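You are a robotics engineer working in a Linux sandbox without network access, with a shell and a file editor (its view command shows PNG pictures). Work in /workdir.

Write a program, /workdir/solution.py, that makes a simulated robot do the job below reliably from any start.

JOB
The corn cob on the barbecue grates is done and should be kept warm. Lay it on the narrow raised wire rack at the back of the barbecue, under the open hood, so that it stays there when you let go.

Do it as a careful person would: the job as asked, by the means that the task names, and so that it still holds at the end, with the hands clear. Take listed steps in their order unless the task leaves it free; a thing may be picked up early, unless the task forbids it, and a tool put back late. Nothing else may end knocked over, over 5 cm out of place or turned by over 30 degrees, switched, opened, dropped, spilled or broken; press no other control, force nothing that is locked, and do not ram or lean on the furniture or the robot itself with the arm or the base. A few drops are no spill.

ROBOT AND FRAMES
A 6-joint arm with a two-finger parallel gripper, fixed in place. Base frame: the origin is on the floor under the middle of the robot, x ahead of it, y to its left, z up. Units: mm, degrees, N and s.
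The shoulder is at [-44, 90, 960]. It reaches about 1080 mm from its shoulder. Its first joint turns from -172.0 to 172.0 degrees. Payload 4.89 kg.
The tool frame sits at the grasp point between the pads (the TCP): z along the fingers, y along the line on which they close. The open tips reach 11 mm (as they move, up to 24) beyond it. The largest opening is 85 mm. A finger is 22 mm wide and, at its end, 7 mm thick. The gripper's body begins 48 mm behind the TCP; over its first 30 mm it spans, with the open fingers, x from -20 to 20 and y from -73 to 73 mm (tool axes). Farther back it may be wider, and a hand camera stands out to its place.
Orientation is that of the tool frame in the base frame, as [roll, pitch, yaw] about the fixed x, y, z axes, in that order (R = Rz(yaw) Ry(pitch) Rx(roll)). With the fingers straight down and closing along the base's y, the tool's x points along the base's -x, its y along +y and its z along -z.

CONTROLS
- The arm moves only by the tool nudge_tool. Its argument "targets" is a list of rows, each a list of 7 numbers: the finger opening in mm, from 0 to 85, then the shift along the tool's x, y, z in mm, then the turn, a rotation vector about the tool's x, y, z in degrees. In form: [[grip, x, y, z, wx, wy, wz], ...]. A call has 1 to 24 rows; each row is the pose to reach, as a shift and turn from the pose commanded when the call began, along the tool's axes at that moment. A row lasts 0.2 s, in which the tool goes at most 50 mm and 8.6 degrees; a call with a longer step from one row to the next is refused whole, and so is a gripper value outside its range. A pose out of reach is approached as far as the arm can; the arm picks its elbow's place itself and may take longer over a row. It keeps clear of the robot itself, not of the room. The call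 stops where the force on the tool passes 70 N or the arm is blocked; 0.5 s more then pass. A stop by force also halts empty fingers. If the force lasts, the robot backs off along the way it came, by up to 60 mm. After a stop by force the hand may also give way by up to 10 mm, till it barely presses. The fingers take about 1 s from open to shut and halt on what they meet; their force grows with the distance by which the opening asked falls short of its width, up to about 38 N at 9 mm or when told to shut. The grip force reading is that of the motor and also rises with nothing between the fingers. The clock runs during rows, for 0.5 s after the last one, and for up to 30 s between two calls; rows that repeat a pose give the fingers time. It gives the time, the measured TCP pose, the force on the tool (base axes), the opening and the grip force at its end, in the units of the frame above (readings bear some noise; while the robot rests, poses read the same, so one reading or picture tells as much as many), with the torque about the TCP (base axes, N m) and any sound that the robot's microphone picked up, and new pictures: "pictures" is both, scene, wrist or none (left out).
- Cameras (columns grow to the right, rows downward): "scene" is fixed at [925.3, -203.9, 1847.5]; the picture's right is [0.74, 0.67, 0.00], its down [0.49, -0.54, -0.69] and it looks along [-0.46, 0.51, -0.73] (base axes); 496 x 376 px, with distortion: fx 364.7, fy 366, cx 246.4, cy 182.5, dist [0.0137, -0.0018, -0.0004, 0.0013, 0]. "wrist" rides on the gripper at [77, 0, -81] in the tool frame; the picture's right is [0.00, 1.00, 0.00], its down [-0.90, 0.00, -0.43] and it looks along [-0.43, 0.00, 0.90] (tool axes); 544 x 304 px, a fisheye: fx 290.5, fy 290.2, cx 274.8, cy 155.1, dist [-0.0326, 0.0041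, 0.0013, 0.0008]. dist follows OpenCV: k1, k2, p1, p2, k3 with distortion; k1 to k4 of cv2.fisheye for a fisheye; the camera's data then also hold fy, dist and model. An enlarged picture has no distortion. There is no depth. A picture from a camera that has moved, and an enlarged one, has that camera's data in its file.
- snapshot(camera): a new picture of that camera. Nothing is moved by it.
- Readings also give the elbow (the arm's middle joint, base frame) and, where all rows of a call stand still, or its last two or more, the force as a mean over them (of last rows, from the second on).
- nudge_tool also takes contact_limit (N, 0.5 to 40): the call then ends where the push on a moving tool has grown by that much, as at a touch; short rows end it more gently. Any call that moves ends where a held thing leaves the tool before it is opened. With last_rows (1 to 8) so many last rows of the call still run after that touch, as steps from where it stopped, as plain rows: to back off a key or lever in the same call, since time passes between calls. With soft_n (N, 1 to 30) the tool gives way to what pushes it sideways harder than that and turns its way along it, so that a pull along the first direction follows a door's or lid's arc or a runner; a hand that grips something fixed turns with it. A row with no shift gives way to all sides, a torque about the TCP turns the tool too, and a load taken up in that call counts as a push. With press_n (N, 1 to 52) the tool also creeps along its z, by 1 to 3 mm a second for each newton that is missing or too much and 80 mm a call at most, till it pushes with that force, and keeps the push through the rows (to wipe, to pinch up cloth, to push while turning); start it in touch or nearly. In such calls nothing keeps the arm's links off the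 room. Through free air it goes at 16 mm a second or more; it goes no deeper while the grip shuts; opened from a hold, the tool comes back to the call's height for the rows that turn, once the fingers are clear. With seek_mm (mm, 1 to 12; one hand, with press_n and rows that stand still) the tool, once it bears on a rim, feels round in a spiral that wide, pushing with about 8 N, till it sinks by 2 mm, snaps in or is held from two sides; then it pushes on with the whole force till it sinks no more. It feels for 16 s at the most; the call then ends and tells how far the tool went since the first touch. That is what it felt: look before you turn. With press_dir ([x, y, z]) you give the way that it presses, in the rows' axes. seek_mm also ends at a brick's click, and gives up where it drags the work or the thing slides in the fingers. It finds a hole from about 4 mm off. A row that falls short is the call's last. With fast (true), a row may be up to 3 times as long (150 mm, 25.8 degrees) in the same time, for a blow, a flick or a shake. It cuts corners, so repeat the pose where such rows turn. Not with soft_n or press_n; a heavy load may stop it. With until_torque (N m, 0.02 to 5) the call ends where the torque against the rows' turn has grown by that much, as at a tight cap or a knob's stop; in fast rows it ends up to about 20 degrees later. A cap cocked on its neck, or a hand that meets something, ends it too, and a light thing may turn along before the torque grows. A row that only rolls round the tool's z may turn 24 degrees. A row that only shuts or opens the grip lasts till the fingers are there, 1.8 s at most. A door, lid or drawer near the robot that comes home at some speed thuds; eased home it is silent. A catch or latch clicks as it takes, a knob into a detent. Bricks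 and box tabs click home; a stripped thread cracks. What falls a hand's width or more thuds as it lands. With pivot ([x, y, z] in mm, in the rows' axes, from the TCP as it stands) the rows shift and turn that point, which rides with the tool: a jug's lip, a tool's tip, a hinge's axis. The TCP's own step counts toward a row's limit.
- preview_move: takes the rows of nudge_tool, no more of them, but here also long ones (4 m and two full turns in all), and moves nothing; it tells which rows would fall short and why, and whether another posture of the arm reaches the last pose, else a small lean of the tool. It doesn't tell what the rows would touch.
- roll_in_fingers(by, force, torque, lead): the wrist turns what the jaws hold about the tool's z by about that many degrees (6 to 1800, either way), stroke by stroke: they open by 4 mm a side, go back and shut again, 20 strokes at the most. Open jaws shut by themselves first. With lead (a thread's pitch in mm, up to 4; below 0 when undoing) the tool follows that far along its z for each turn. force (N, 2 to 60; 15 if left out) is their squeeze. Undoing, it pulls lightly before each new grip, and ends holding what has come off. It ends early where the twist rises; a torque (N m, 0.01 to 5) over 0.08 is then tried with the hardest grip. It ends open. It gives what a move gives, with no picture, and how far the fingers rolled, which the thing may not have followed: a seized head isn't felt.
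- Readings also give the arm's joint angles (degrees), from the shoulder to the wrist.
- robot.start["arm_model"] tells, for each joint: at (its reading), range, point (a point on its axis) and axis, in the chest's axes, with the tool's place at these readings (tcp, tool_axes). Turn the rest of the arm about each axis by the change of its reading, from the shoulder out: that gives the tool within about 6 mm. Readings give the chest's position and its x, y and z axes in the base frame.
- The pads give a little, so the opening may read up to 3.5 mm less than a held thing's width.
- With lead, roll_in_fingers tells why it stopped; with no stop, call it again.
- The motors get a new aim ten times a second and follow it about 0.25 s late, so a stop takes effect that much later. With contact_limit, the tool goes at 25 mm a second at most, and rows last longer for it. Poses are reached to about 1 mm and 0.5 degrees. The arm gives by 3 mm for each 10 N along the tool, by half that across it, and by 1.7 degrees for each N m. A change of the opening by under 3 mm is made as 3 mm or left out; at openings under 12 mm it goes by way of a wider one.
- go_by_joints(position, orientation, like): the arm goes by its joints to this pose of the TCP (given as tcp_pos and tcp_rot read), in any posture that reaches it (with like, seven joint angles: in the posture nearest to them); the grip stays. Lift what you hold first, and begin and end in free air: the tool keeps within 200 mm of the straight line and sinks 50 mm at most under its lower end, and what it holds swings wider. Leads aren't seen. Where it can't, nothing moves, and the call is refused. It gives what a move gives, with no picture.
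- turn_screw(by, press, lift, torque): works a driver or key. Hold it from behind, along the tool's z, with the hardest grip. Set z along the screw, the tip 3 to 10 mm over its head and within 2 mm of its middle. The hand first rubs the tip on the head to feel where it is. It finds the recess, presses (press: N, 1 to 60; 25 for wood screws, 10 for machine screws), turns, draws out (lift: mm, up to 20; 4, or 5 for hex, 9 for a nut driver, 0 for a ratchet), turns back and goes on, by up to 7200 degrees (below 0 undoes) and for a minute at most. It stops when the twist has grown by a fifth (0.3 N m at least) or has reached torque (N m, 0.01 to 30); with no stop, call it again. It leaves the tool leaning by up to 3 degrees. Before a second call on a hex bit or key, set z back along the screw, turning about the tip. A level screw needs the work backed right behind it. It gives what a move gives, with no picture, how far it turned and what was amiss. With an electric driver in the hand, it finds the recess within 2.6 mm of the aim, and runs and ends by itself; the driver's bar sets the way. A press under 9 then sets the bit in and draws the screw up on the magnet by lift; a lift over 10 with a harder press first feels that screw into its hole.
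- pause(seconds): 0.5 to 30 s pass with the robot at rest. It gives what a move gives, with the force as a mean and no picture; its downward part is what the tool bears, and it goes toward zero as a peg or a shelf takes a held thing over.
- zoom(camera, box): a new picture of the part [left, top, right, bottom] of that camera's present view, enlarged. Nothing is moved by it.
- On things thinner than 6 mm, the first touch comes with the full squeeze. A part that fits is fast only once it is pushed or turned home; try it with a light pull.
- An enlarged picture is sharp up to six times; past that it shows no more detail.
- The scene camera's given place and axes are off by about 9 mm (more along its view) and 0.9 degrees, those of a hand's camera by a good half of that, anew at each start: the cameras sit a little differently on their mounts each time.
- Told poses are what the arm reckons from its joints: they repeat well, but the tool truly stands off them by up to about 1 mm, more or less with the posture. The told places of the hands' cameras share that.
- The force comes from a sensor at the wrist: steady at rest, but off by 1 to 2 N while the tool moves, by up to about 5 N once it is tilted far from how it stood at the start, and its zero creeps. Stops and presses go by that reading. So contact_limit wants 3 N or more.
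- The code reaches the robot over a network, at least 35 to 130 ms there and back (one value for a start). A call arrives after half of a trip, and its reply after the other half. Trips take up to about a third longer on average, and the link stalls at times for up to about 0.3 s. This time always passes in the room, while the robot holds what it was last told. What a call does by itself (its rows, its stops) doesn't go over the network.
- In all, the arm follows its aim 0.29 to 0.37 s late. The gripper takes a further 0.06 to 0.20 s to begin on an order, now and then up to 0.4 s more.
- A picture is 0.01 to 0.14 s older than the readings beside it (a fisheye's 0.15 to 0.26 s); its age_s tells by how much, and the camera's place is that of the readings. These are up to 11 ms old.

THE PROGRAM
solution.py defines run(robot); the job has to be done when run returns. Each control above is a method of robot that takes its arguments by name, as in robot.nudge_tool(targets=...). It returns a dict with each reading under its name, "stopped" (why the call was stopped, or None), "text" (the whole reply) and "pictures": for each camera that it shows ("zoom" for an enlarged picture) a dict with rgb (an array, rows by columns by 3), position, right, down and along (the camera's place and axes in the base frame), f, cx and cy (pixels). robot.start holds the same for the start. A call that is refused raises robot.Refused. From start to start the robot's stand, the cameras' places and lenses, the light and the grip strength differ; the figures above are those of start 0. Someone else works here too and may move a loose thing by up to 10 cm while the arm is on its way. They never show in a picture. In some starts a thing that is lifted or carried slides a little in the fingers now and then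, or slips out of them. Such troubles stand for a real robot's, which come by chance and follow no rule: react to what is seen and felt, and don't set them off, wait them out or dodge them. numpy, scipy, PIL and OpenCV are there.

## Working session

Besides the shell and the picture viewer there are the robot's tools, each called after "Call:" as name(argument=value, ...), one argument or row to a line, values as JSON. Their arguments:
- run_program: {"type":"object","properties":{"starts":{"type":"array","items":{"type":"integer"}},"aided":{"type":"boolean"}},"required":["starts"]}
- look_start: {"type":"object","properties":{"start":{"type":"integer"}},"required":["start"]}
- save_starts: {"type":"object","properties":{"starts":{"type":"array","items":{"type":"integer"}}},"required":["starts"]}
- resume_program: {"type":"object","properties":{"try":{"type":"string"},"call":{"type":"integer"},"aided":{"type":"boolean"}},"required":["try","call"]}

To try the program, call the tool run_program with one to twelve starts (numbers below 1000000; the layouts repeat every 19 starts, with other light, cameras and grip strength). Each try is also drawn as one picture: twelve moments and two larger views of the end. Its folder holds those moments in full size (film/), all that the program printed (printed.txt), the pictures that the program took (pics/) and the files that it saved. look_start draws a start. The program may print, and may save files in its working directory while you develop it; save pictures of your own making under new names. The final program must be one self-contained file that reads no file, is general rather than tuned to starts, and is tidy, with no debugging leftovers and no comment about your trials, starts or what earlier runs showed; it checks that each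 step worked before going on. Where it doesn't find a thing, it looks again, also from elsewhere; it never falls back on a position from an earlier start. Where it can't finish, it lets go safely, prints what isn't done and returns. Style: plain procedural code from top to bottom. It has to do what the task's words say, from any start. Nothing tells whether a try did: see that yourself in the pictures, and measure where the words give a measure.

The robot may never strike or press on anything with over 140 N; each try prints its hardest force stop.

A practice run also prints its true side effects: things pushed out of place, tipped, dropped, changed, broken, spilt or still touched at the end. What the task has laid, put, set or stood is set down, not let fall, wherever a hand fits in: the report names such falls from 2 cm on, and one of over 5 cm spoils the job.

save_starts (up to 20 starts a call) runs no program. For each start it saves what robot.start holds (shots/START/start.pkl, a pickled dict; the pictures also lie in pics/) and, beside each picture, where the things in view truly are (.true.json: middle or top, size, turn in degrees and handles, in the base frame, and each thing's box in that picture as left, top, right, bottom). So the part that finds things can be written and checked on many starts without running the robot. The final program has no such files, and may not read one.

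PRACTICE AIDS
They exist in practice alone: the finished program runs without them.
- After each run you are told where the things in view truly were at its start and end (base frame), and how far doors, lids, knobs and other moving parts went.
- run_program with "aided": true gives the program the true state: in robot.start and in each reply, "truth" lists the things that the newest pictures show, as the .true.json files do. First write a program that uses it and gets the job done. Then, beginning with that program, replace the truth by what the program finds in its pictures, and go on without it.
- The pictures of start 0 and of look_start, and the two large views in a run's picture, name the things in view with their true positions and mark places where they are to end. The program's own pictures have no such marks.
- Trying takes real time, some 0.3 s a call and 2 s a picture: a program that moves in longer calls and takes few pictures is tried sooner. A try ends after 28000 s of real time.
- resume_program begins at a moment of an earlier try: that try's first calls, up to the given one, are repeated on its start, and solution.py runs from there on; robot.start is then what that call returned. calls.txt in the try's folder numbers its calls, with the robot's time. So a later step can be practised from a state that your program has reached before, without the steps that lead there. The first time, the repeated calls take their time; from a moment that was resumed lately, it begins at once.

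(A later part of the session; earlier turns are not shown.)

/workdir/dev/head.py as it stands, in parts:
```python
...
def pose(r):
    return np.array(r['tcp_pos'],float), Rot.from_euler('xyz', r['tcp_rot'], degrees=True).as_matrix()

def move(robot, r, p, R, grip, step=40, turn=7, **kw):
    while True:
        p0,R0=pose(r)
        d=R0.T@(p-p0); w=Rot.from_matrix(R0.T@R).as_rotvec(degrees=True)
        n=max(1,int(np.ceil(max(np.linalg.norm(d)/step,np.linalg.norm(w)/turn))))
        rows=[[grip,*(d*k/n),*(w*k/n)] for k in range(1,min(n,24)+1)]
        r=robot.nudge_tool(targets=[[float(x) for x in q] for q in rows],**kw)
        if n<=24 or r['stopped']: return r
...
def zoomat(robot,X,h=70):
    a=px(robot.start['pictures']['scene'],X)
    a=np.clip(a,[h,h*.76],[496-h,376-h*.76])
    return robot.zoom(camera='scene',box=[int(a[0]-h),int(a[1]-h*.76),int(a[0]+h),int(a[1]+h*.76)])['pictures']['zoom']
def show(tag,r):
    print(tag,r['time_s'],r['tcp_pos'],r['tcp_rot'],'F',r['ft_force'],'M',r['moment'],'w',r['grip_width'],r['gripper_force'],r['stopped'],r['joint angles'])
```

View /workdir/pics/big.png

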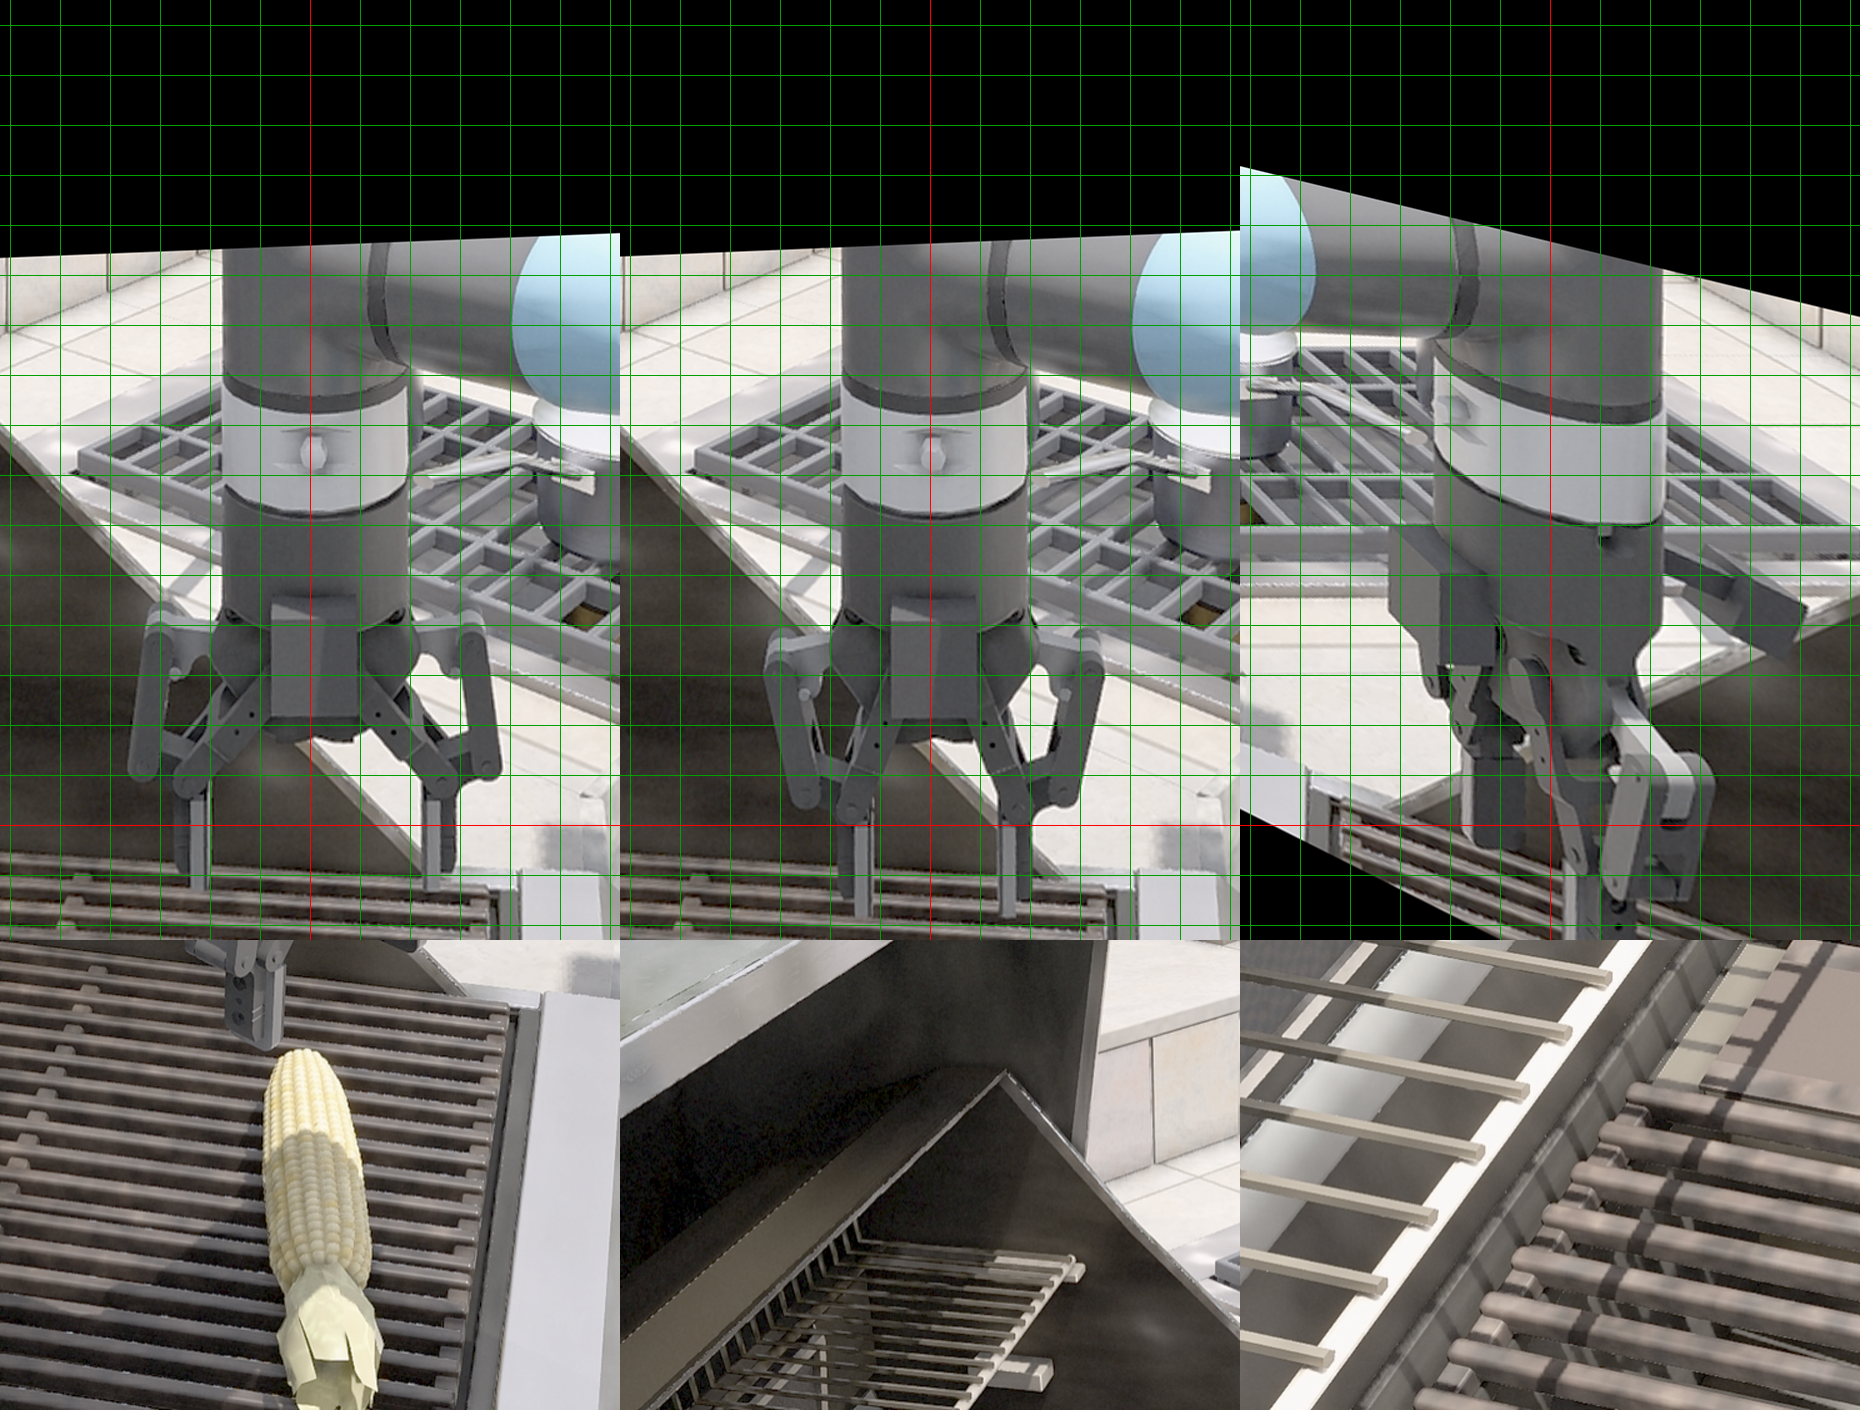

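```bash
cd /workdir; cat > dev/model.py <<'E'
import numpy as np
from scipy.spatial.transform import Rotation as Rot
def box(lo,hi,st=5):
    g=[np.linspace(a,b,max(2,int(abs(b-a)/st)+1)) for a,b in zip(lo,hi)]
    return np.stack(np.meshgrid(*g),-1).reshape(-1,3)
def link(a,b,r,xw):
    o=[]
    for t in np.linspace(0,1,12):
        c=np.array(a)*(1-t)+np.array(b)*t
        for an in np.arange(0,6.28,.52):
            for x in (-xw,0,xw): o.append([x,c[0]+r*np.cos(an),c[1]+r*np.sin(an)])
    return np.array(o)
def tip(w):
    dy=37-(42.7-w/2);return 11+np.sqrt(57.5**2-dy**2)-44
def hand(w):
    dy=37-(42.7-w/2);dz=np.sqrt(57.5**2-dy**2);a=np.arctan2(37,44)-np.arctan2(dy,dz)
    T=tip(w);sy=13.2+dy;sz=-77.5+dz
    fo=(sy+18,sz-6.5);dr=(30.6+31.5*np.cos(a)+3.8*np.sin(a),-83.5+31.5*np.sin(a)-3.8*np.cos(a))
    pad=box([-11,w/2,T-37.5],[11,w/2+7,T],3)
    f=np.vstack([link((w/2+9,T-14),(w/2+9,T-40),4.5,8),link((sy,sz),fo,6,13),link(fo,dr,6,13),link(dr,(30.6,-83.5),7,13),link((13.2,-77.5),(sy,sz),6,20)])
    m=np.array([1,-1,1])
    body=np.array([[40*np.cos(t),40*np.sin(t),-s] for t in np.arange(0,6.28,.2) for s in np.arange(80,300,6)])
    cam=np.vstack([box([62,-20,-112],[105,20,-70]),box([35,-12,-120],[70,12,-92])])
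    bx=box([-66,-18,-125],[-30,18,-70])
    return dict(pad=np.vstack([pad,pad*m]),link=np.vstack([f,f*m]),body=np.vstack([body,box([-20,-40,-80],[20,40,-48])]),cam=cam,box=bx)
def seg(P,a,b):
    a=np.array(a,float);b=np.array(b,float);t=np.clip((P-a)@(b-a)/((b-a)@(b-a)),0,1)
    return np.linalg.norm(P-a-t[:,None]*(b-a),axis=1)
def frame(lam,rho,psi,flip=False):
    # (u,v,z) frame; wrist leans toward -u by lam, toward -v by rho; cob yawed by psi (its +u end toward the back)
    R0=np.array([[-1,0,0],[0,1,0],[0,0,-1.]])
    if flip: R0=R0@np.diag([-1,-1,1.])
    return (Rot.from_euler('z',psi,degrees=True)*Rot.from_euler('x',rho,degrees=True)*Rot.from_euler('y',-lam,degrees=True)).as_matrix()@R0
def clear(lam,rho,psi,v0,d,w,flip,H=None):
    R=frame(lam,rho,psi,flip);H=H or hand(w)
    c=np.array([0,v0,1200.]);tcp=c-R[:,2]*(tip(49)-d)
    out={}
    for k,P in H.items():
        Q=(tcp+P@R.T)[:,1:]
        cov=min(seg(Q,(-38,1298),(90,1212)).min(),seg(Q,(-138,1501),(100,1501)).min())
        over=(Q[:,0]>-87)
        rk=min((Q[over,1]-1175).min() if over.any() else 99,seg(Q,(-87,1175),(-87,1160)).min())
        out[k]=(round(cov),round(rk))
    return out
if __name__=='__main__':
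    H=hand(62)
    for flip in (False,True):
      for lam in (0,20,30,40,50,60,-20,-40,-55):
        for psi in ((0,12) if lam>0 else (0,-12) if lam<0 else (0,)):
          for rho in (20,30,40,50):
            best=None
            for v0 in range(20,-80,-2):
                o=clear(lam,rho,psi,v0,12,62,flip,H)
                if min(x[0] for x in o.values())>=12 and all(min(x[0] for x in clear(lam,rho,psi,q,12,62,flip,H).values())>=11 for q in range(v0-6,-100,-8)): best=v0;break
            if best is not None: print(flip,lam,psi,rho,best,o)
E
python3 dev/model.py
```

```text
False 0 0 30 -72 {'pad': (54, 7), 'link': (13, 19), 'body': (38, 71), 'cam': (60, 94), 'box': (62, 94)}
False 0 0 40 -56 {'pad': (47, -7), 'link': (12, -1), 'body': (37, 57), 'cam': (59, 81), 'box': (61, 82)}
False 0 0 50 -42 {'pad': (43, -10), 'link': (13, -7), 'body': (38, 40), 'cam': (61, 67), 'box': (63, 68)}
False 20 0 30 -72 {'pad': (53, 6), 'link': (12, 17), 'body': (38, 61), 'cam': (58, 53), 'box': (63, 99)}
False 20 0 40 -58 {'pad': (48, -9), 'link': (12, -1), 'body': (38, 48), 'cam': (58, 43), 'box': (64, 88)}
False 20 0 50 -42 {'pad': (43, -12), 'link': (12, -9), 'body': (38, 30), 'cam': (58, 35), 'box': (65, 73)}
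False 20 12 30 -68 {'pad': (51, 3), 'link': (12, 14), 'body': (36, 63), 'cam': (71, 64), 'box': (55, 97)}
False 20 12 40 -54 {'pad': (45, -9), 'link': (12, -4), 'body': (35, 49), 'cam': (69, 53), 'box': (58, 85)}
False 20 12 50 -40 {'pad': (41, -12), 'link': (13, -9), 'body': (36, 33), 'cam': (68, 40), 'box': (60, 71)}
False 30 0 30 -74 {'pad': (54, 7), 'link': (12, 18), 'body': (40, 55), 'cam': (60, 32), 'box': (64, 99)}
False 30 0 40 -60 {'pad': (49, -10), 'link': (13, -2), 'body': (40, 41), 'cam': (60, 25), 'box': (66, 88)}
False 30 0 50 -44 {'pad': (44, -13), 'link': (12, -10), 'body': (39, 24), 'cam': (59, 20), 'box': (66, 73)}
False 30 12 30 -66 {'pad': (50, -2), 'link': (12, 11), 'body': (36, 55), 'cam': (72, 41), 'box': (58, 96)}
False 30 12 40 -52 {'pad': (45, -10), 'link': (12, -5), 'body': (36, 42), 'cam': (69, 30), 'box': (60, 85)}
False 30 12 50 -38 {'pad': (41, -13), 'link': (13, -10), 'body': (36, 25), 'cam': (68, 20), 'box': (62, 71)}
False 40 0 30 -76 {'pad': (56, 9), 'link': (13, 19), 'body': (42, 47), 'cam': (63, 10), 'box': (65, 96)}
False 40 0 40 -62 {'pad': (50, -10), 'link': (12, 1), 'body': (41, 34), 'cam': (62, 7), 'box': (67, 85)}
False 40 0 50 -46 {'pad': (45, -13), 'link': (12, -11), 'body': (40, 17), 'cam': (60, 5), 'box': (66, 70)}
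False 40 12 20 -78 {'pad': (57, 15), 'link': (12, 26), 'body': (38, 55), 'cam': (77, 23), 'box': (57, 99)}
False 40 12 30 -64 {'pad': (50, -5), 'link': (12, 8), 'body': (37, 46), 'cam': (74, 17), 'box': (59, 93)}
False 40 12 40 -50 {'pad': (45, -10), 'link': (12, -6), 'body': (36, 33), 'cam': (71, 7), 'box': (60, 82)}
False 40 12 50 -36 {'pad': (41, -13), 'link': (13, -11), 'body': (37, 17), 'cam': (69, 5), 'box': (62, 68)}
False 50 0 30 -76 {'pad': (57, 9), 'link': (13, 18), 'body': (42, 38), 'cam': (71, -10), 'box': (64, 90)}
False 50 0 40 -62 {'pad': (51, -10), 'link': (13, -2), 'body': (41, 25), 'cam': (67, -10), 'box': (65, 79)}
False 50 0 50 -48 {'pad': (46, -13), 'link': (13, -12), 'body': (42, 9), 'cam': (64, -9), 'box': (66, 66)}
False 50 12 20 -72 {'pad': (56, 9), 'link': (12, 20), 'body': (37, 44), 'cam': (79, -1), 'box': (54, 95)}
False 50 12 30 -62 {'pad': (51, -5), 'link': (12, 6), 'body': (38, 36), 'cam': (79, -8), 'box': (59, 87)}
False 50 12 40 -48 {'pad': (45, -10), 'link': (12, -7), 'body': (37, 23), 'cam': (75, -10), 'box': (60, 76)}
False 50 12 50 -34 {'pad': (40, -13), 'link': (13, -12), 'body': (37, 8), 'cam': (71, -9), 'box': (61, 63)}
False 60 0 20 -74 {'pad': (57, 11), 'link': (13, 20), 'body': (27, 30), 'cam': (71, -30), 'box': (49, 85)}
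False 60 0 30 -70 {'pad': (55, 3), 'link': (13, 12), 'body': (37, 25), 'cam': (73, -29), 'box': (59, 79)}
False 60 0 40 -60 {'pad': (51, -10), 'link': (12, -6), 'body': (40, 13), 'cam': (72, -27), 'box': (62, 70)}
False 60 0 50 -48 {'pad': (47, -13), 'link': (12, -12), 'body': (42, 2), 'cam': (66, -23), 'box': (64, 58)}
False 60 12 20 -58 {'pad': (50, 0), 'link': (13, 7), 'body': (32, 29), 'cam': (78, -30), 'box': (42, 83)}
False 60 12 30 -54 {'pad': (48, -6), 'link': (12, -1), 'body': (36, 22), 'cam': (80, -29), 'box': (53, 77)}
False 60 12 40 -46 {'pad': (45, -10), 'link': (12, -8), 'body': (39, 12), 'cam': (80, -27), 'box': (59, 68)}
False 60 12 50 -32 {'pad': (38, -13), 'link': (12, -17), 'body': (38, 2), 'cam': (71, -23), 'box': (60, 56)}
False -20 0 30 -72 {'pad': (53, 6), 'link': (12, 17), 'body': (38, 61), 'cam': (65, 99), 'box': (60, 67)}
False -20 0 40 -58 {'pad': (48, -9), 'link': (12, -1), 'body': (38, 48), 'cam': (67, 98), 'box': (60, 56)}
False -20 0 50 -42 {'pad': (43, -12), 'link': (12, -9), 'body': (38, 30), 'cam': (68, 82), 'box': (60, 45)}
False -20 -12 30 -68 {'pad': (51, 3), 'link': (12, 14), 'body': (36, 63), 'cam': (53, 99), 'box': (67, 73)}
False -20 -12 40 -54 {'pad': (45, -9), 'link': (12, -4), 'body': (35, 49), 'cam': (55, 93), 'box': (66, 62)}
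False -20 -12 50 -40 {'pad': (41, -12), 'link': (13, -9), 'body': (36, 33), 'cam': (58, 78), 'box': (66, 50)}
False -40 0 30 -76 {'pad': (56, 9), 'link': (13, 19), 'body': (42, 47), 'cam': (71, 99), 'box': (64, 35)}
False -40 0 40 -62 {'pad': (50, -10), 'link': (12, 1), 'body': (41, 34), 'cam': (74, 99), 'box': (63, 27)}
False -40 0 50 -46 {'pad': (45, -13), 'link': (12, -11), 'body': (40, 17), 'cam': (74, 89), 'box': (62, 23)}
False -40 -12 20 -78 {'pad': (57, 15), 'link': (12, 26), 'body': (38, 55), 'cam': (56, 99), 'box': (72, 46)}
False -40 -12 30 -64 {'pad': (50, -5), 'link': (12, 8), 'body': (37, 46), 'cam': (59, 99), 'box': (69, 39)}
False -40 -12 40 -50 {'pad': (45, -10), 'link': (12, -6), 'body': (36, 33), 'cam': (62, 99), 'box': (67, 29)}
False -40 -12 50 -36 {'pad': (41, -13), 'link': (13, -11), 'body': (37, 17), 'cam': (64, 83), 'box': (66, 23)}
False -55 0 30 -74 {'pad': (56, 7), 'link': (12, 16), 'body': (40, 32), 'cam': (67, 99), 'box': (64, 9)}
False -55 0 40 -62 {'pad': (51, -10), 'link': (12, -2), 'body': (41, 20), 'cam': (71, 93), 'box': (64, 7)}
False -55 0 50 -46 {'pad': (45, -13), 'link': (12, -12), 'body': (40, 5), 'cam': (72, 79), 'box': (62, 6)}
False -55 -12 20 -64 {'pad': (53, 1), 'link': (12, 13), 'body': (32, 36), 'cam': (46, 107), 'box': (68, 15)}
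False -55 -12 30 -60 {'pad': (51, -6), 'link': (12, 3), 'body': (38, 30), 'cam': (58, 99), 'box': (73, 10)}
False -55 -12 40 -48 {'pad': (46, -10), 'link': (12, -7), 'body': (38, 18), 'cam': (63, 92), 'box': (71, 7)}
False -55 -12 50 -32 {'pad': (38, -13), 'link': (12, -14), 'body': (37, 5), 'cam': (63, 78), 'box': (67, 6)}
True 0 0 30 -72 {'pad': (54, 7), 'link': (13, 19), 'body': (38, 71), 'cam': (60, 94), 'box': (62, 94)}
True 0 0 40 -56 {'pad': (47, -7), 'link': (12, -1), 'body': (37, 57), 'cam': (59, 81), 'box': (61, 82)}
True 0 0 50 -42 {'pad': (43, -10), 'link': (13, -7), 'body': (38, 40), 'cam': (61, 67), 'box': (63, 68)}
True 20 0 30 -72 {'pad': (53, 6), 'link': (12, 17), 'body': (38, 61), 'cam': (65, 99), 'box': (60, 67)}
True 20 0 40 -58 {'pad': (48, -9), 'link': (12, -1), 'body': (38, 48), 'cam': (67, 98), 'box': (60, 56)}
True 20 0 50 -42 {'pad': (43, -12), 'link': (12, -9), 'body': (38, 30), 'cam': (68, 82), 'box': (60, 45)}
True 20 12 30 -68 {'pad': (51, 3), 'link': (12, 14), 'body': (36, 63), 'cam': (53, 99), 'box': (67, 73)}
True 20 12 40 -54 {'pad': (45, -9), 'link': (12, -4), 'body': (35, 49), 'cam': (55, 93), 'box': (66, 62)}
True 20 12 50 -40 {'pad': (41, -12), 'link': (13, -9), 'body': (36, 33), 'cam': (58, 78), 'box': (66, 50)}
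True 30 0 30 -74 {'pad': (54, 7), 'link': (12, 18), 'body': (40, 55), 'cam': (69, 99), 'box': (62, 51)}
True 30 0 40 -60 {'pad': (49, -10), 'link': (13, -2), 'body': (40, 41), 'cam': (71, 99), 'box': (62, 42)}
True 30 0 50 -44 {'pad': (44, -13), 'link': (12, -10), 'body': (39, 24), 'cam': (72, 87), 'box': (61, 34)}
True 30 12 30 -66 {'pad': (50, -2), 'link': (12, 11), 'body': (36, 55), 'cam': (57, 99), 'box': (68, 57)}
True 30 12 40 -52 {'pad': (45, -10), 'link': (12, -5), 'body': (36, 42), 'cam': (59, 97), 'box': (66, 46)}
True 30 12 50 -38 {'pad': (41, -13), 'link': (13, -10), 'body': (36, 25), 'cam': (62, 82), 'box': (65, 35)}
True 40 0 30 -76 {'pad': (56, 9), 'link': (13, 19), 'body': (42, 47), 'cam': (71, 99), 'box': (64, 35)}
True 40 0 40 -62 {'pad': (50, -10), 'link': (12, 1), 'body': (41, 34), 'cam': (74, 99), 'box': (63, 27)}
True 40 0 50 -46 {'pad': (45, -13), 'link': (12, -11), 'body': (40, 17), 'cam': (74, 89), 'box': (62, 23)}
True 40 12 20 -78 {'pad': (57, 15), 'link': (12, 26), 'body': (38, 55), 'cam': (56, 99), 'box': (72, 46)}
True 40 12 30 -64 {'pad': (50, -5), 'link': (12, 8), 'body': (37, 46), 'cam': (59, 99), 'box': (69, 39)}
True 40 12 40 -50 {'pad': (45, -10), 'link': (12, -6), 'body': (36, 33), 'cam': (62, 99), 'box': (67, 29)}
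True 40 12 50 -36 {'pad': (41, -13), 'link': (13, -11), 'body': (37, 17), 'cam': (64, 83), 'box': (66, 23)}
True 50 0 30 -76 {'pad': (57, 9), 'link': (13, 18), 'body': (42, 38), 'cam': (70, 99), 'box': (64, 17)}
True 50 0 40 -62 {'pad': (51, -10), 'link': (13, -2), 'body': (41, 25), 'cam': (73, 98), 'box': (63, 14)}
True 50 0 50 -48 {'pad': (46, -13), 'link': (13, -12), 'body': (42, 9), 'cam': (75, 85), 'box': (64, 11)}
True 50 12 20 -72 {'pad': (56, 9), 'link': (12, 20), 'body': (37, 44), 'cam': (53, 99), 'box': (71, 26)}
True 50 12 30 -62 {'pad': (51, -5), 'link': (12, 6), 'body': (38, 36), 'cam': (60, 99), 'box': (72, 20)}
True 50 12 40 -48 {'pad': (45, -10), 'link': (12, -7), 'body': (37, 23), 'cam': (62, 96), 'box': (69, 14)}
True 50 12 50 -34 {'pad': (40, -13), 'link': (13, -12), 'body': (37, 8), 'cam': (65, 82), 'box': (67, 11)}
True 60 0 20 -74 {'pad': (57, 11), 'link': (13, 20), 'body': (28, 30), 'cam': (49, 99), 'box': (63, 2)}
True 60 0 30 -70 {'pad': (55, 3), 'link': (13, 12), 'body': (37, 25), 'cam': (62, 95), 'box': (65, 1)}
True 60 0 40 -60 {'pad': (51, -10), 'link': (12, -6), 'body': (40, 13), 'cam': (68, 86), 'box': (65, 0)}
True 60 0 50 -48 {'pad': (47, -13), 'link': (12, -12), 'body': (42, 2), 'cam': (72, 75), 'box': (65, 0)}
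True 60 12 20 -58 {'pad': (50, 0), 'link': (13, 7), 'body': (32, 29), 'cam': (41, 100), 'box': (69, 4)}
True 60 12 30 -54 {'pad': (48, -6), 'link': (12, -1), 'body': (36, 22), 'cam': (53, 94), 'box': (72, 1)}
True 60 12 40 -46 {'pad': (45, -10), 'link': (12, -8), 'body': (39, 12), 'cam': (61, 86), 'box': (73, 0)}
True 60 12 50 -32 {'pad': (38, -13), 'link': (12, -17), 'body': (38, 2), 'cam': (63, 73), 'box': (68, 0)}
True -20 0 30 -72 {'pad': (53, 6), 'link': (12, 17), 'body': (38, 61), 'cam': (58, 53), 'box': (63, 99)}
True -20 0 40 -58 {'pad': (48, -9), 'link': (12, -1), 'body': (38, 48), 'cam': (58, 43), 'box': (64, 88)}
True -20 0 50 -42 {'pad': (43, -12), 'link': (12, -9), 'body': (38, 30), 'cam': (58, 35), 'box': (65, 73)}
True -20 -12 30 -68 {'pad': (51, 3), 'link': (12, 14), 'body': (36, 63), 'cam': (71, 64), 'box': (55, 97)}
True -20 -12 40 -54 {'pad': (45, -9), 'link': (12, -4), 'body': (35, 49), 'cam': (69, 53), 'box': (58, 85)}
True -20 -12 50 -40 {'pad': (41, -12), 'link': (13, -9), 'body': (36, 33), 'cam': (68, 40), 'box': (60, 71)}
True -40 0 30 -76 {'pad': (56, 9), 'link': (13, 19), 'body': (42, 47), 'cam': (63, 10), 'box': (65, 96)}
True -40 0 40 -62 {'pad': (50, -10), 'link': (12, 1), 'body': (41, 34), 'cam': (62, 7), 'box': (67, 85)}
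True -40 0 50 -46 {'pad': (45, -13), 'link': (12, -11), 'body': (40, 17), 'cam': (60, 5), 'box': (66, 70)}
True -40 -12 20 -78 {'pad': (57, 15), 'link': (12, 26), 'body': (38, 55), 'cam': (77, 23), 'box': (57, 99)}
True -40 -12 30 -64 {'pad': (50, -5), 'link': (12, 8), 'body': (37, 46), 'cam': (74, 17), 'box': (59, 93)}
True -40 -12 40 -50 {'pad': (45, -10), 'link': (12, -6), 'body': (36, 33), 'cam': (71, 7), 'box': (60, 82)}
True -40 -12 50 -36 {'pad': (41, -13), 'link': (13, -11), 'body': (37, 17), 'cam': (69, 5), 'box': (62, 68)}
True -55 0 30 -74 {'pad': (56, 7), 'link': (12, 16), 'body': (40, 32), 'cam': (71, -20), 'box': (62, 85)}
True -55 0 40 -62 {'pad': (51, -10), 'link': (12, -2), 'body': (41, 20), 'cam': (70, -19), 'box': (64, 75)}
True -55 0 50 -46 {'pad': (45, -13), 'link': (12, -12), 'body': (40, 5), 'cam': (64, -16), 'box': (64, 61)}
True -55 -12 20 -64 {'pad': (53, 1), 'link': (12, 13), 'body': (32, 36), 'cam': (76, -16), 'box': (47, 89)}
True -55 -12 30 -60 {'pad': (51, -6), 'link': (12, 3), 'body': (38, 30), 'cam': (80, -20), 'box': (58, 83)}
True -55 -12 40 -48 {'pad': (46, -10), 'link': (12, -7), 'body': (38, 18), 'cam': (78, -19), 'box': (60, 73)}
True -55 -12 50 -32 {'pad': (38, -13), 'link': (12, -14), 'body': (37, 5), 'cam': (71, -16), 'box': (60, 59)}
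```

```bash
cd /workdir; cat >> dev/head.py <<'E'
def R_(tilt,psi=0):
    z=-Z*np.cos(np.radians(tilt))+V*np.sin(np.radians(tilt));x=-U
    return Rot.from_euler('z',psi,degrees=True).as_matrix()@np.c_[x,np.cross(z,x),z]
def tip(w):
    dy=37-(42.7-w/2);return 11+np.sqrt(57.5**2-dy**2)-44
def cob(robot,o,cam='scene'):
    s=robot.snapshot(camera=cam)
    for x in s['truth']:
        if x['name']=='corn cob':
            q=np.array(x['centre'])-o
            print('   cob uvz',round(q@U),round(q@V),q[2],'yaw',x['yaw'],'tilt',x['tilt'],x['foot_top_z']);return x
    print('   cob unseen')
def hold(robot,g,n=1,**kw):
    return robot.nudge_tool(targets=[[g,0,0,0,0,0,0]]*n,**kw)
E
cat dev/head.py - > solution.py <<'E'
def run(robot):
    r=robot.start
    t={x['name']:x for x in r['truth']}
    o=np.array(t['warming rack']['centre'][:2]+[0.])
    C=np.array(t['corn cob']['centre'])
    r=move(robot,r,C+150*Z,R_(0,12),85)
    x=cob(robot,o,'wrist');C=np.array(x['centre']);R=R_(0,x['yaw']+45)
    a=-R[:,0]
    d=14
    G=C+10*a+(tip(49)-d)*Z
    r=move(robot,r,G+60*Z,R,75);show('above',r)
    r=robot.pause(seconds=.6);show('tare',r)
    r=move(robot,r,G,R,75,contact_limit=8);show('down',r)
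    r=hold(robot,0);show('shut',r);cob(robot,o,'wrist')
    r=move(robot,r,G+60*Z,R,0,step=20);r=robot.pause(seconds=.6);show('up',r);cob(robot,o,'wrist')
    w=r['grip_width']
    rho=45;v0=-50;u0=120
    R=R_(rho);off=-R[:,2]*(tip(w)-d)
    r=move(robot,r,o+300*U-330*V+1240*Z,R_(15),0);show('mid',r)
    r=move(robot,r,o+u0*U-190*V+1250*Z+off,R,0);show('front',r);cob(robot,o,'wrist')
    r=move(robot,r,o+u0*U-85*V+1225*Z+off,R,0,step=20);show('near',r);cob(robot,o,'wrist')
    r=move(robot,r,o+u0*U+(v0-8)*V+1217*Z+off,R,0,contact_limit=4);show('in',r);cob(robot,o,'wrist')
    r=robot.pause(seconds=.6);show('tare',r)
    r=move(robot,r,o+u0*U+v0*V+1209*Z+off,R,0,step=2,contact_limit=4);show('in',r);cob(robot,o,'wrist')
    r=move(robot,r,o+u0*U+v0*V+1190*Z+off,R,0,step=1.5,contact_limit=3);show('touch',r)
    r=robot.pause(seconds=.6);show('rest',r);cob(robot,o,'wrist')
    q=pose(r)[0]-off-o;print('uvz',q@U,q@V,q[2])
    zoomat(robot,pose(r)[0]+30*Z,60)
    r=hold(robot,w+8);show('open',r);cob(robot,o,'wrist')
    r=robot.pause(seconds=1);cob(robot,o,'wrist')
    r=move(robot,r,pose(r)[0]-R[:,2]*40,R,w+8,step=4);show('back',r);cob(robot,o,'wrist')
    r=move(robot,r,pose(r)[0]-V*100,R,85,step=20);show('back',r);cob(robot,o,'wrist')
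    r=robot.pause(seconds=5);cob(robot,o,'wrist')
E
```

```text
(no output)
```

Call:
run_program(
  starts=[0],
  aided=true,
)

```text
start 0: the program ran to its end; ended at 43 s after 34 calls; force stops 0; side effects: none; picture: runs/005_start0/film.png
truly, at the start (base frame, mm): corn cob middle [609.0, 125.0, 960.0], turned -33.0 degrees; warming rack middle [582.0, 664.0, 1185.0], turned -45.0 degrees
truly, at the end (base frame, mm): corn cob middle [629.0, 556.0, 1205.0], turned -46.0 degrees; warming rack middle [582.0, 664.0, 1185.0], turned -45.0 degrees; grill hood middle [633.0, 713.0, 1358.0], turned to 95.0 degrees (shut 0.0, open 95.0); smoker lid middle [514.0, 453.0, 949.0], turned -45.0 degrees; smoker box middle [514.0, 453.0, 903.0], turned -45.0 degrees; grill grate middle [636.0, 331.0, 925.0], turned -45.0 degrees; grill grate middle [356.0, 611.0, 925.0], turned -45.0 degrees
truly, parts that move: right rear burner knob turns from 0 (shut) to 180 (open) degrees: 0 at the start, 0 to 0 on the way, 0 at the end; fourth burner knob turns from 0 (shut) to 180 (open) degrees: 0 at the start, 0 to 0 on the way, 0 at the end; third burner knob turns from 0 (shut) to 180 (open) degrees: 0 at the start, 0 to 0 on the way, 0 at the end; grill hood turns from 0 (shut) to 95 (open) degrees: 95 at the start, 95 to 95 on the way, 95 at the end
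4, 218.7, 1240.2] [164.9, 0.0, 135.0] F [0.1, -0.9, -2.7] M [0.11, -0.02, 0.04] w 48.0 35.2 None [4.9, -2.0, 0.0, 81.9, 91.6, 80.3, 51.0]
front 18.6 [528.2, 441.0, 1254.9] [135.3, 0.0, 135.0] F [-0.1, -1.0, -1.7] M [0.0, 0.06, 0.15] w 48.0 36.4 None [26.2, -1.4, 0.0, 95.3, 137.0, 76.9, 76.5]
   cob uvz 108 -189 1249.0 yaw -45.0 tilt 48 [1212.0, 1286.0]
near 20.6 [603.7, 514.8, 1231.1] [134.9, 0.1, 134.9] F [-0.7, -0.9, -2.6] M [0.04, -0.08, 0.11] w 48.0 36.0 None [29.6, 13.6, 0.0, 82.4, 140.1, 79.2, 79.0]
   cob uvz 110 -83 1225.0 yaw -45.0 tilt 49 [1188.0, 1262.0]
in 22.5 [621.6, 534.8, 1222.0] [134.8, 0.1, 135.0] F [-0.2, -0.4, -2.4] M [-0.03, -0.03, 0.12] w 48.0 36.0 None [30.4, 17.4, 0.0, 78.8, 140.5, 79.8, 79.6]
   cob uvz 109 -57 1216.0 yaw -45.0 tilt 49 [1179.0, 1253.0]
tare 24.0 [621.6, 534.6, 1222.2] [134.8, 0.1, 134.9] F [-0.3, -0.4, -1.9] M [-0.07, 0.0, 0.11] w 48.0 35.7 None [30.4, 17.4, 0.0, 78.8, 140.5, 79.8, 79.6]
in 25.9 [627.9, 540.3, 1215.0] [134.8, 0.1, 135.0] F [-0.8, 0.0, -0.3] M [-0.12, -0.01, 0.06] w 48.0 35.7 None [30.6, 18.7, 0.0, 78.1, 141.1, 79.9, 79.7]
   cob uvz 109 -48 1209.0 yaw -45.0 tilt 49 [1172.0, 1246.0]
touch 27.2 [627.9, 540.3, 1215.0] [134.8, 0.0, 135.0] F [-0.8, -0.4, 0.8] M [-0.02, -0.05, 0.08] w 48.0 36.1 stopped in row 3: the force on the tool changed by as much as was asked; the commanded pose now lies on the row's line, as far along as the tool got [30.5, 18.7, 0.0, 78.1, 141.1, 79.9, 79.7]
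rest 28.6 [627.9, 540.3, 1215.0] [134.8, 0.0, 134.9] F [-0.7, -0.3, 0.7] M [-0.04, -0.04, 0.09] w 48.0 35.3 None [30.5, 18.7, 0.0, 78.1, 141.1, 79.9, 79.7]
   cob uvz 109 -48 1209.0 yaw -45.0 tilt 49 [1172.0, 1246.0]
uvz 119.92531008923856 -49.70240657785982 1209.6894990015464
open 30.1 [627.8, 540.0, 1215.9] [134.9, 0.0, 134.9] F [-0.9, -0.3, 2.8] M [-0.03, -0.04, 0.07] w 56.2 0.0 None [30.5, 18.7, 0.0, 78.0, 140.9, 79.9, 79.7]
   cob uvz 110 -43 1205.0 yaw -46.0 tilt 34 [1167.0, 1243.0]
   cob uvz 110 -43 1205.0 yaw -46.0 tilt 34 [1167.0, 1243.0]
back 34.9 [608.7, 520.4, 1243.1] [135.3, 0.0, 135.4] F [-0.2, -0.5, 0.3] M [0.01, 0.0, 0.1] w 56.2 0.1 None [29.7, 14.6, 0.0, 79.1, 137.3, 79.0, 78.7]
   cob uvz 110 -43 1205.0 yaw -46.0 tilt 34 [1167.0, 1243.0]
back 36.7 [538.2, 449.5, 1243.2] [134.7, 0.0, 134.9] F [-0.2, -0.6, 0.4] M [0.03, 0.02, 0.12] w 84.6 0.0 None [26.5, 0.4, 0.0, 95.5, 139.7, 77.0, 76.8]
   cob uvz 110 -43 1205.0 yaw -46.0 tilt 34 [1167.0, 1243.0]
   cob uvz 110 -43 1205.0 yaw -46.0 tilt 34 [1167.0, 1243.0]
```

```bash
cd /workdir; head -12 runs/005_start0/printed.txt; cat > dev/sheet.py <<'E'
import sys,glob,numpy as np
from PIL import Image,ImageDraw
d=sys.argv[1];pat=sys.argv[2] if len(sys.argv)>2 else '*'
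fs=sorted(glob.glob(f'{d}/pics/{pat}.png'))
if len(sys.argv)>3: fs=eval('fs['+sys.argv[3]+']')
c=3 if len(fs)<=12 else 4;W,H=(544,304) if c==3 else (435,243)
o=Image.new('RGB',(c*W,(len(fs)+c-1)//c*H))
for k,f in enumerate(fs):
    im=Image.open(f).convert('RGB').point(lambda x:int(255*(x/255)**.7));im.thumbnail((W,H));ImageDraw.Draw(im).text((3,3),f.split('/')[-1],fill=(255,0,0));o.paste(im,(k%c*W,k//c*H))
o.save('/workdir/pics/big.png')
E
python3 dev/sheet.py runs/005_start0 '*' 2:
```

```text
   cob uvz 400 -362 960.0 yaw -33.0 tilt 0 [934.0, 985.0]
above 4.9 [617.5, 119.3, 1027.3] [-179.9, 0.2, 147.0] F [0.0, -0.6, -0.3] M [0.09, -0.02, -0.01] w 75.3 0.1 None [-1.4, 10.5, 0.0, 95.6, 106.2, 90.2, 31.6]
tare 6.1 [617.4, 119.3, 1027.5] [-179.9, 0.2, 147.0] F [0.0, -0.6, -0.3] M [0.08, -0.01, -0.01] w 75.3 0.2 None [-1.4, 10.5, 0.0, 95.7, 106.3, 90.2, 31.6]
down 9.3 [618.2, 119.9, 967.0] [-179.9, 0.2, 147.0] F [-0.8, 0.3, -0.1] M [-0.05, -0.12, -0.01] w 75.3 0.2 None [-1.4, 13.5, 0.0, 101.4, 115.0, 90.2, 31.6]
shut 11.4 [618.2, 119.9, 967.1] [-179.9, 0.2, 147.0] F [-0.5, 0.4, 0.2] M [-0.06, -0.1, -0.01] w 48.4 37.6 None [-1.4, 13.4, 0.0, 101.4, 115.0, 90.2, 31.6]
   cob uvz 400 -362 960.0 yaw -33.0 tilt 0 [934.0, 985.0]
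up 14.2 [617.3, 119.3, 1027.6] [179.9, 0.0, 147.0] F [-0.4, -0.8, -3.3] M [0.11, -0.1, -0.01] w 48.0 35.4 None [-1.6, 10.4, 0.0, 95.6, 106.1, 89.9, 31.4]
   cob uvz 400 -363 1018.0 yaw -34.0 tilt 4 [991.0, 1046.0]
mid 16.5 [560.4, 218.7, 1240.2] [164.9, 0.0, 135.0] F [0.1, -0.9, -2.7] M [0.11, -0.02, 0.04] w 48.0 35.2 None [4.9, -2.0, 0.0, 81.9, 91.6, 80.3, 51.0]
front 18.6 [528.2, 441.0, 1254.9] [135.3, 0.0, 135.0] F [-0.1, -1.0, -1.7] M [0.0, 0.06, 0.15] w 48.0 36.4 None [26.2, -1.4, 0.0, 95.3, 137.0, 76.9, 76.5]
   cob uvz 108 -189 1249.0 yaw -45.0 tilt 48 [1212.0, 1286.0]
near 20.6 [603.7, 514.8, 1231.1] [134.9, 0.1, 134.9] F [-0.7, -0.9, -2.6] M [0.04, -0.08, 0.11] w 48.0 36.0 None [29.6, 13.6, 0.0, 82.4, 140.1, 79.2, 79.0]
```

View /workdir/pics/big.png

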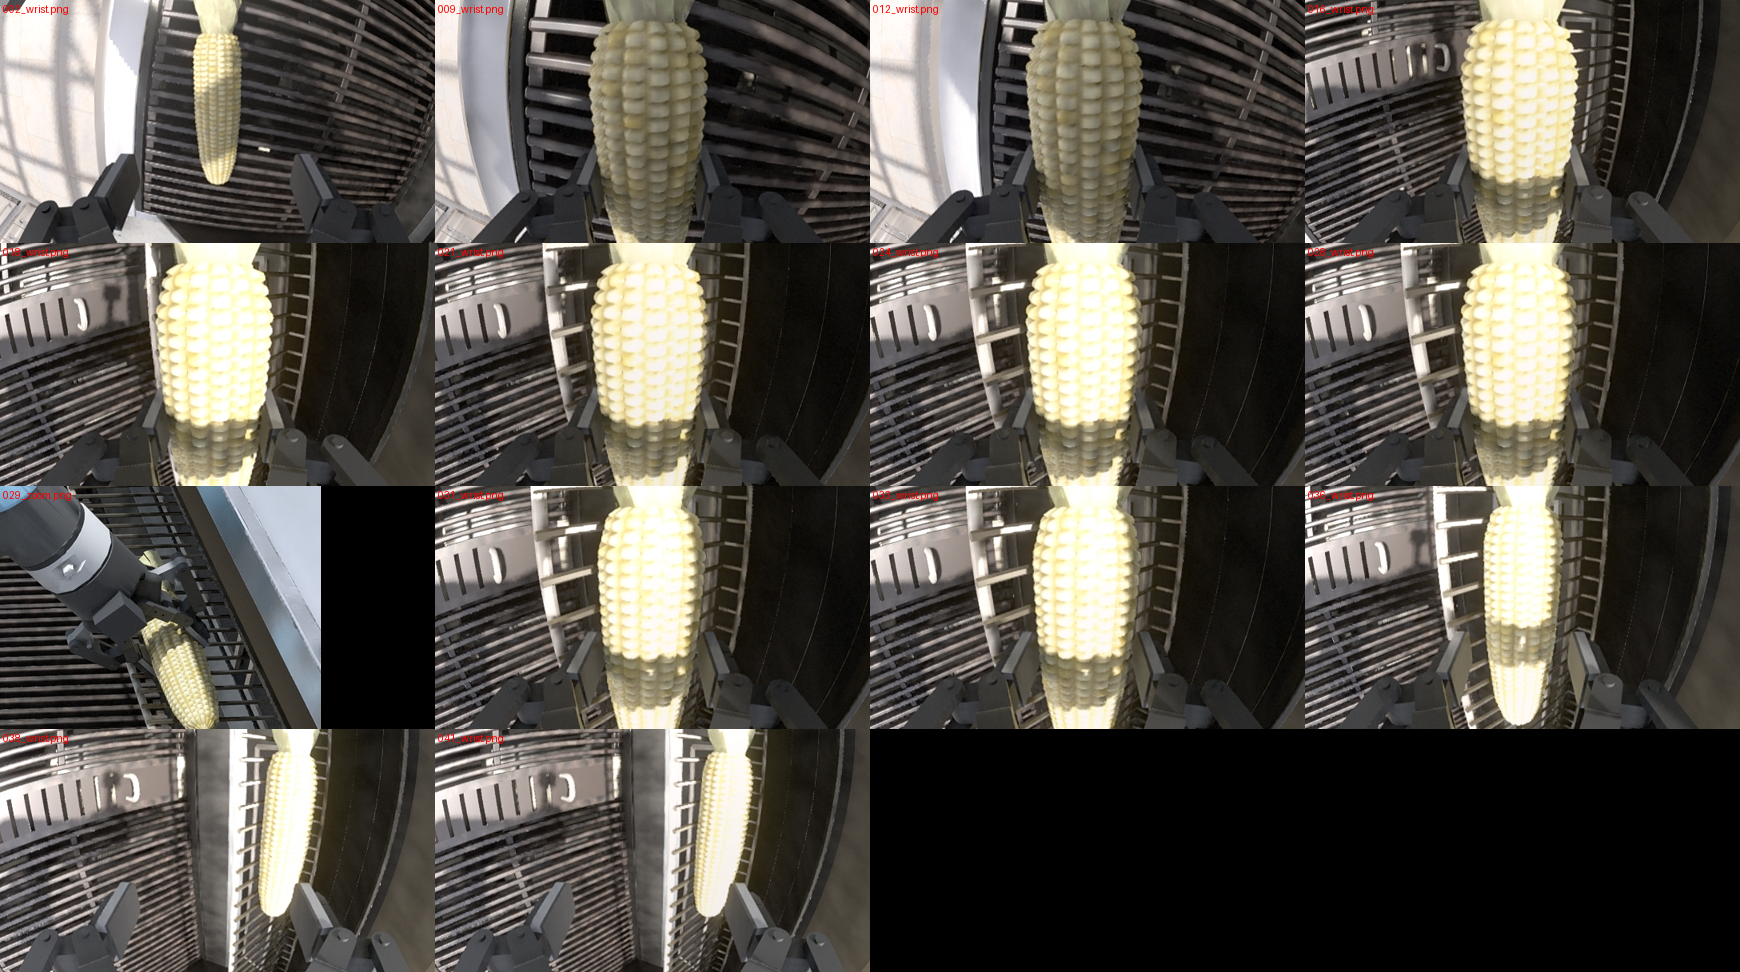

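View /workdir/runs/005_start0/film.png

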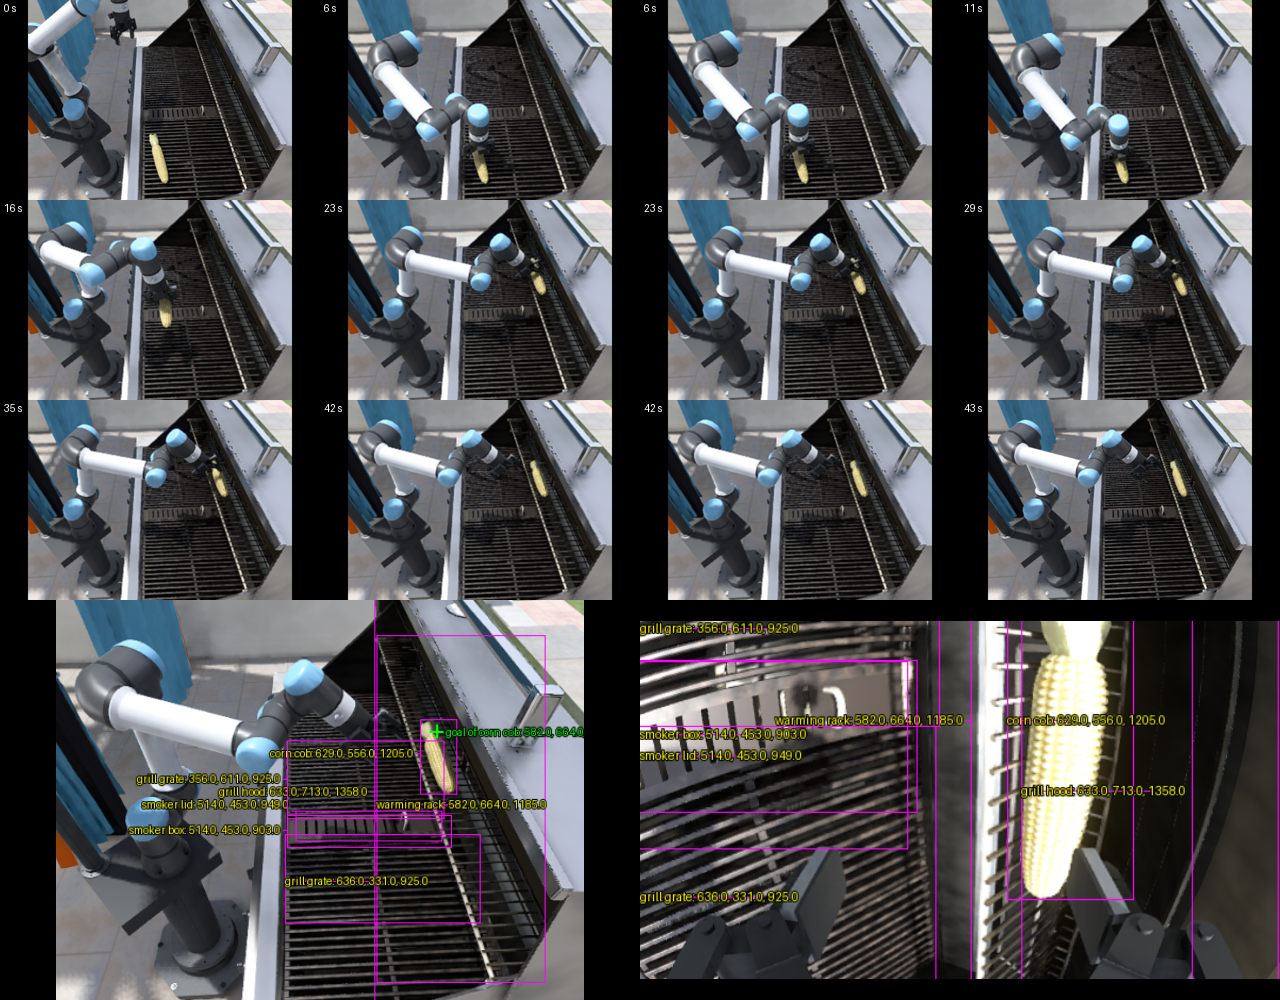

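```bash
cd /workdir; cat dev/head.py - > solution.py <<'E'
def run(robot):
    r=robot.start
    t={x['name']:x for x in r['truth']}
    o=np.array(t['warming rack']['centre'][:2]+[0.])
    C=np.array(t['corn cob']['centre'])
    log={}
    def snap(tag,r,cam='wrist',say=True):
        s=robot.snapshot(camera=cam)
        x=[x for x in s['truth'] if x['name']=='corn cob'];x=x[0] if x else None
        log[tag]=dict(pic=s['pictures'][cam],cob=x,pose=pose(r),w=r['grip_width'])
        if say:
            if x:
                P,R=pose(r);q=np.array(x['centre'])-o
                print(tag,'t',r['time_s'],'uvz',round(q@U),round(q@V),q[2],'yaw',x['yaw'],'tilt',x['tilt'],'h',x['foot_top_z'][1]-x['foot_top_z'][0],'inhand',((np.array(x['centre'])-P)@R).round(),'w',r['grip_width'],r['gripper_force'],'Fz',r['ft_force'][2],(r['stopped'] or '')[:70])
            else: print(tag,'unseen',r['grip_width'],r['stopped'])
        pickle.dump((o,log),open('views.pkl','wb'))
        return x
    r=move(robot,r,C+300*Z,R_(0,12),85);snap('hover',r)
    ub=(np.array([60,0,0])-o)@U+40
    for k,(v,z,tl) in enumerate([(-362,1380,60),(-362,1280,70),(-362,1190,80),(-200,1240,65),(-140,1330,35)]):
        r=move(robot,r,o+ub*U+v*V+z*Z,R_(tl),85);snap(f'rack{k}',r,say=False)
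        if r['stopped']: show('STOP',r)
    r=move(robot,r,o+250*U-362*V+1250*Z,R_(30),85)
    R=R_(40,12);r=move(robot,r,C-170*R[:,2],R,85);x=snap('cob40',r)
    if x: C=np.array(x['centre']);yaw=x['yaw']+45
    R=R_(0,yaw);r=move(robot,r,C-170*R[:,2],R,85);x=snap('cob0',r)
    C=np.array(x['centre']);R=R_(0,x['yaw']+45)
    a=-R[:,0]
    d=15
    G=C+10*a+(tip(49)-d)*Z
    r=move(robot,r,G+55*Z,R,85);x=snap('cobnear',r)
    C=np.array(x['centre']);R=R_(0,x['yaw']+45);a=-R[:,0];G=C+10*a+(tip(49)-d)*Z
    r=move(robot,r,G+55*Z,R,85)
    r=move(robot,r,G,R,85,contact_limit=8)
    r=hold(robot,0);snap('shut',r)
    r=move(robot,r,G+60*Z,R,0,step=20);snap('up',r)
    w=r['grip_width']
    rho=45;v0=-50;u0=ub+40
    R=R_(rho);off=-R[:,2]*(tip(w)-d)
    r=move(robot,r,o+300*U-250*V+1050*Z,R_(15),0,step=30);snap('mid',r)
    r=move(robot,r,o+u0*U-170*V+1240*Z+off,R,0,step=30);snap('front',r)
    r=move(robot,r,o+u0*U-85*V+1228*Z+off,R,0,step=20);snap('near',r)
    r=move(robot,r,o+u0*U+(v0-3)*V+1218*Z+off,R,0,contact_limit=4);snap('in',r)
    if r['grip_width']>30:
        r=move(robot,r,o+u0*U+v0*V+1190*Z+off,R,0,step=1.5,contact_limit=3);snap('touch',r)
        r=hold(robot,w+8);snap('open',r)
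        r=move(robot,r,pose(r)[0]-R[:,2]*40,R,w+8,step=4)
    r=move(robot,r,pose(r)[0]-V*80,R,85,step=20);snap('back',r)
    R=R_(70);r=move(robot,r,o+u0*U-230*V+1270*Z,R,85);snap('back2',r)
    snap('scene',r,'scene')
E
```

```text
(no output)
```

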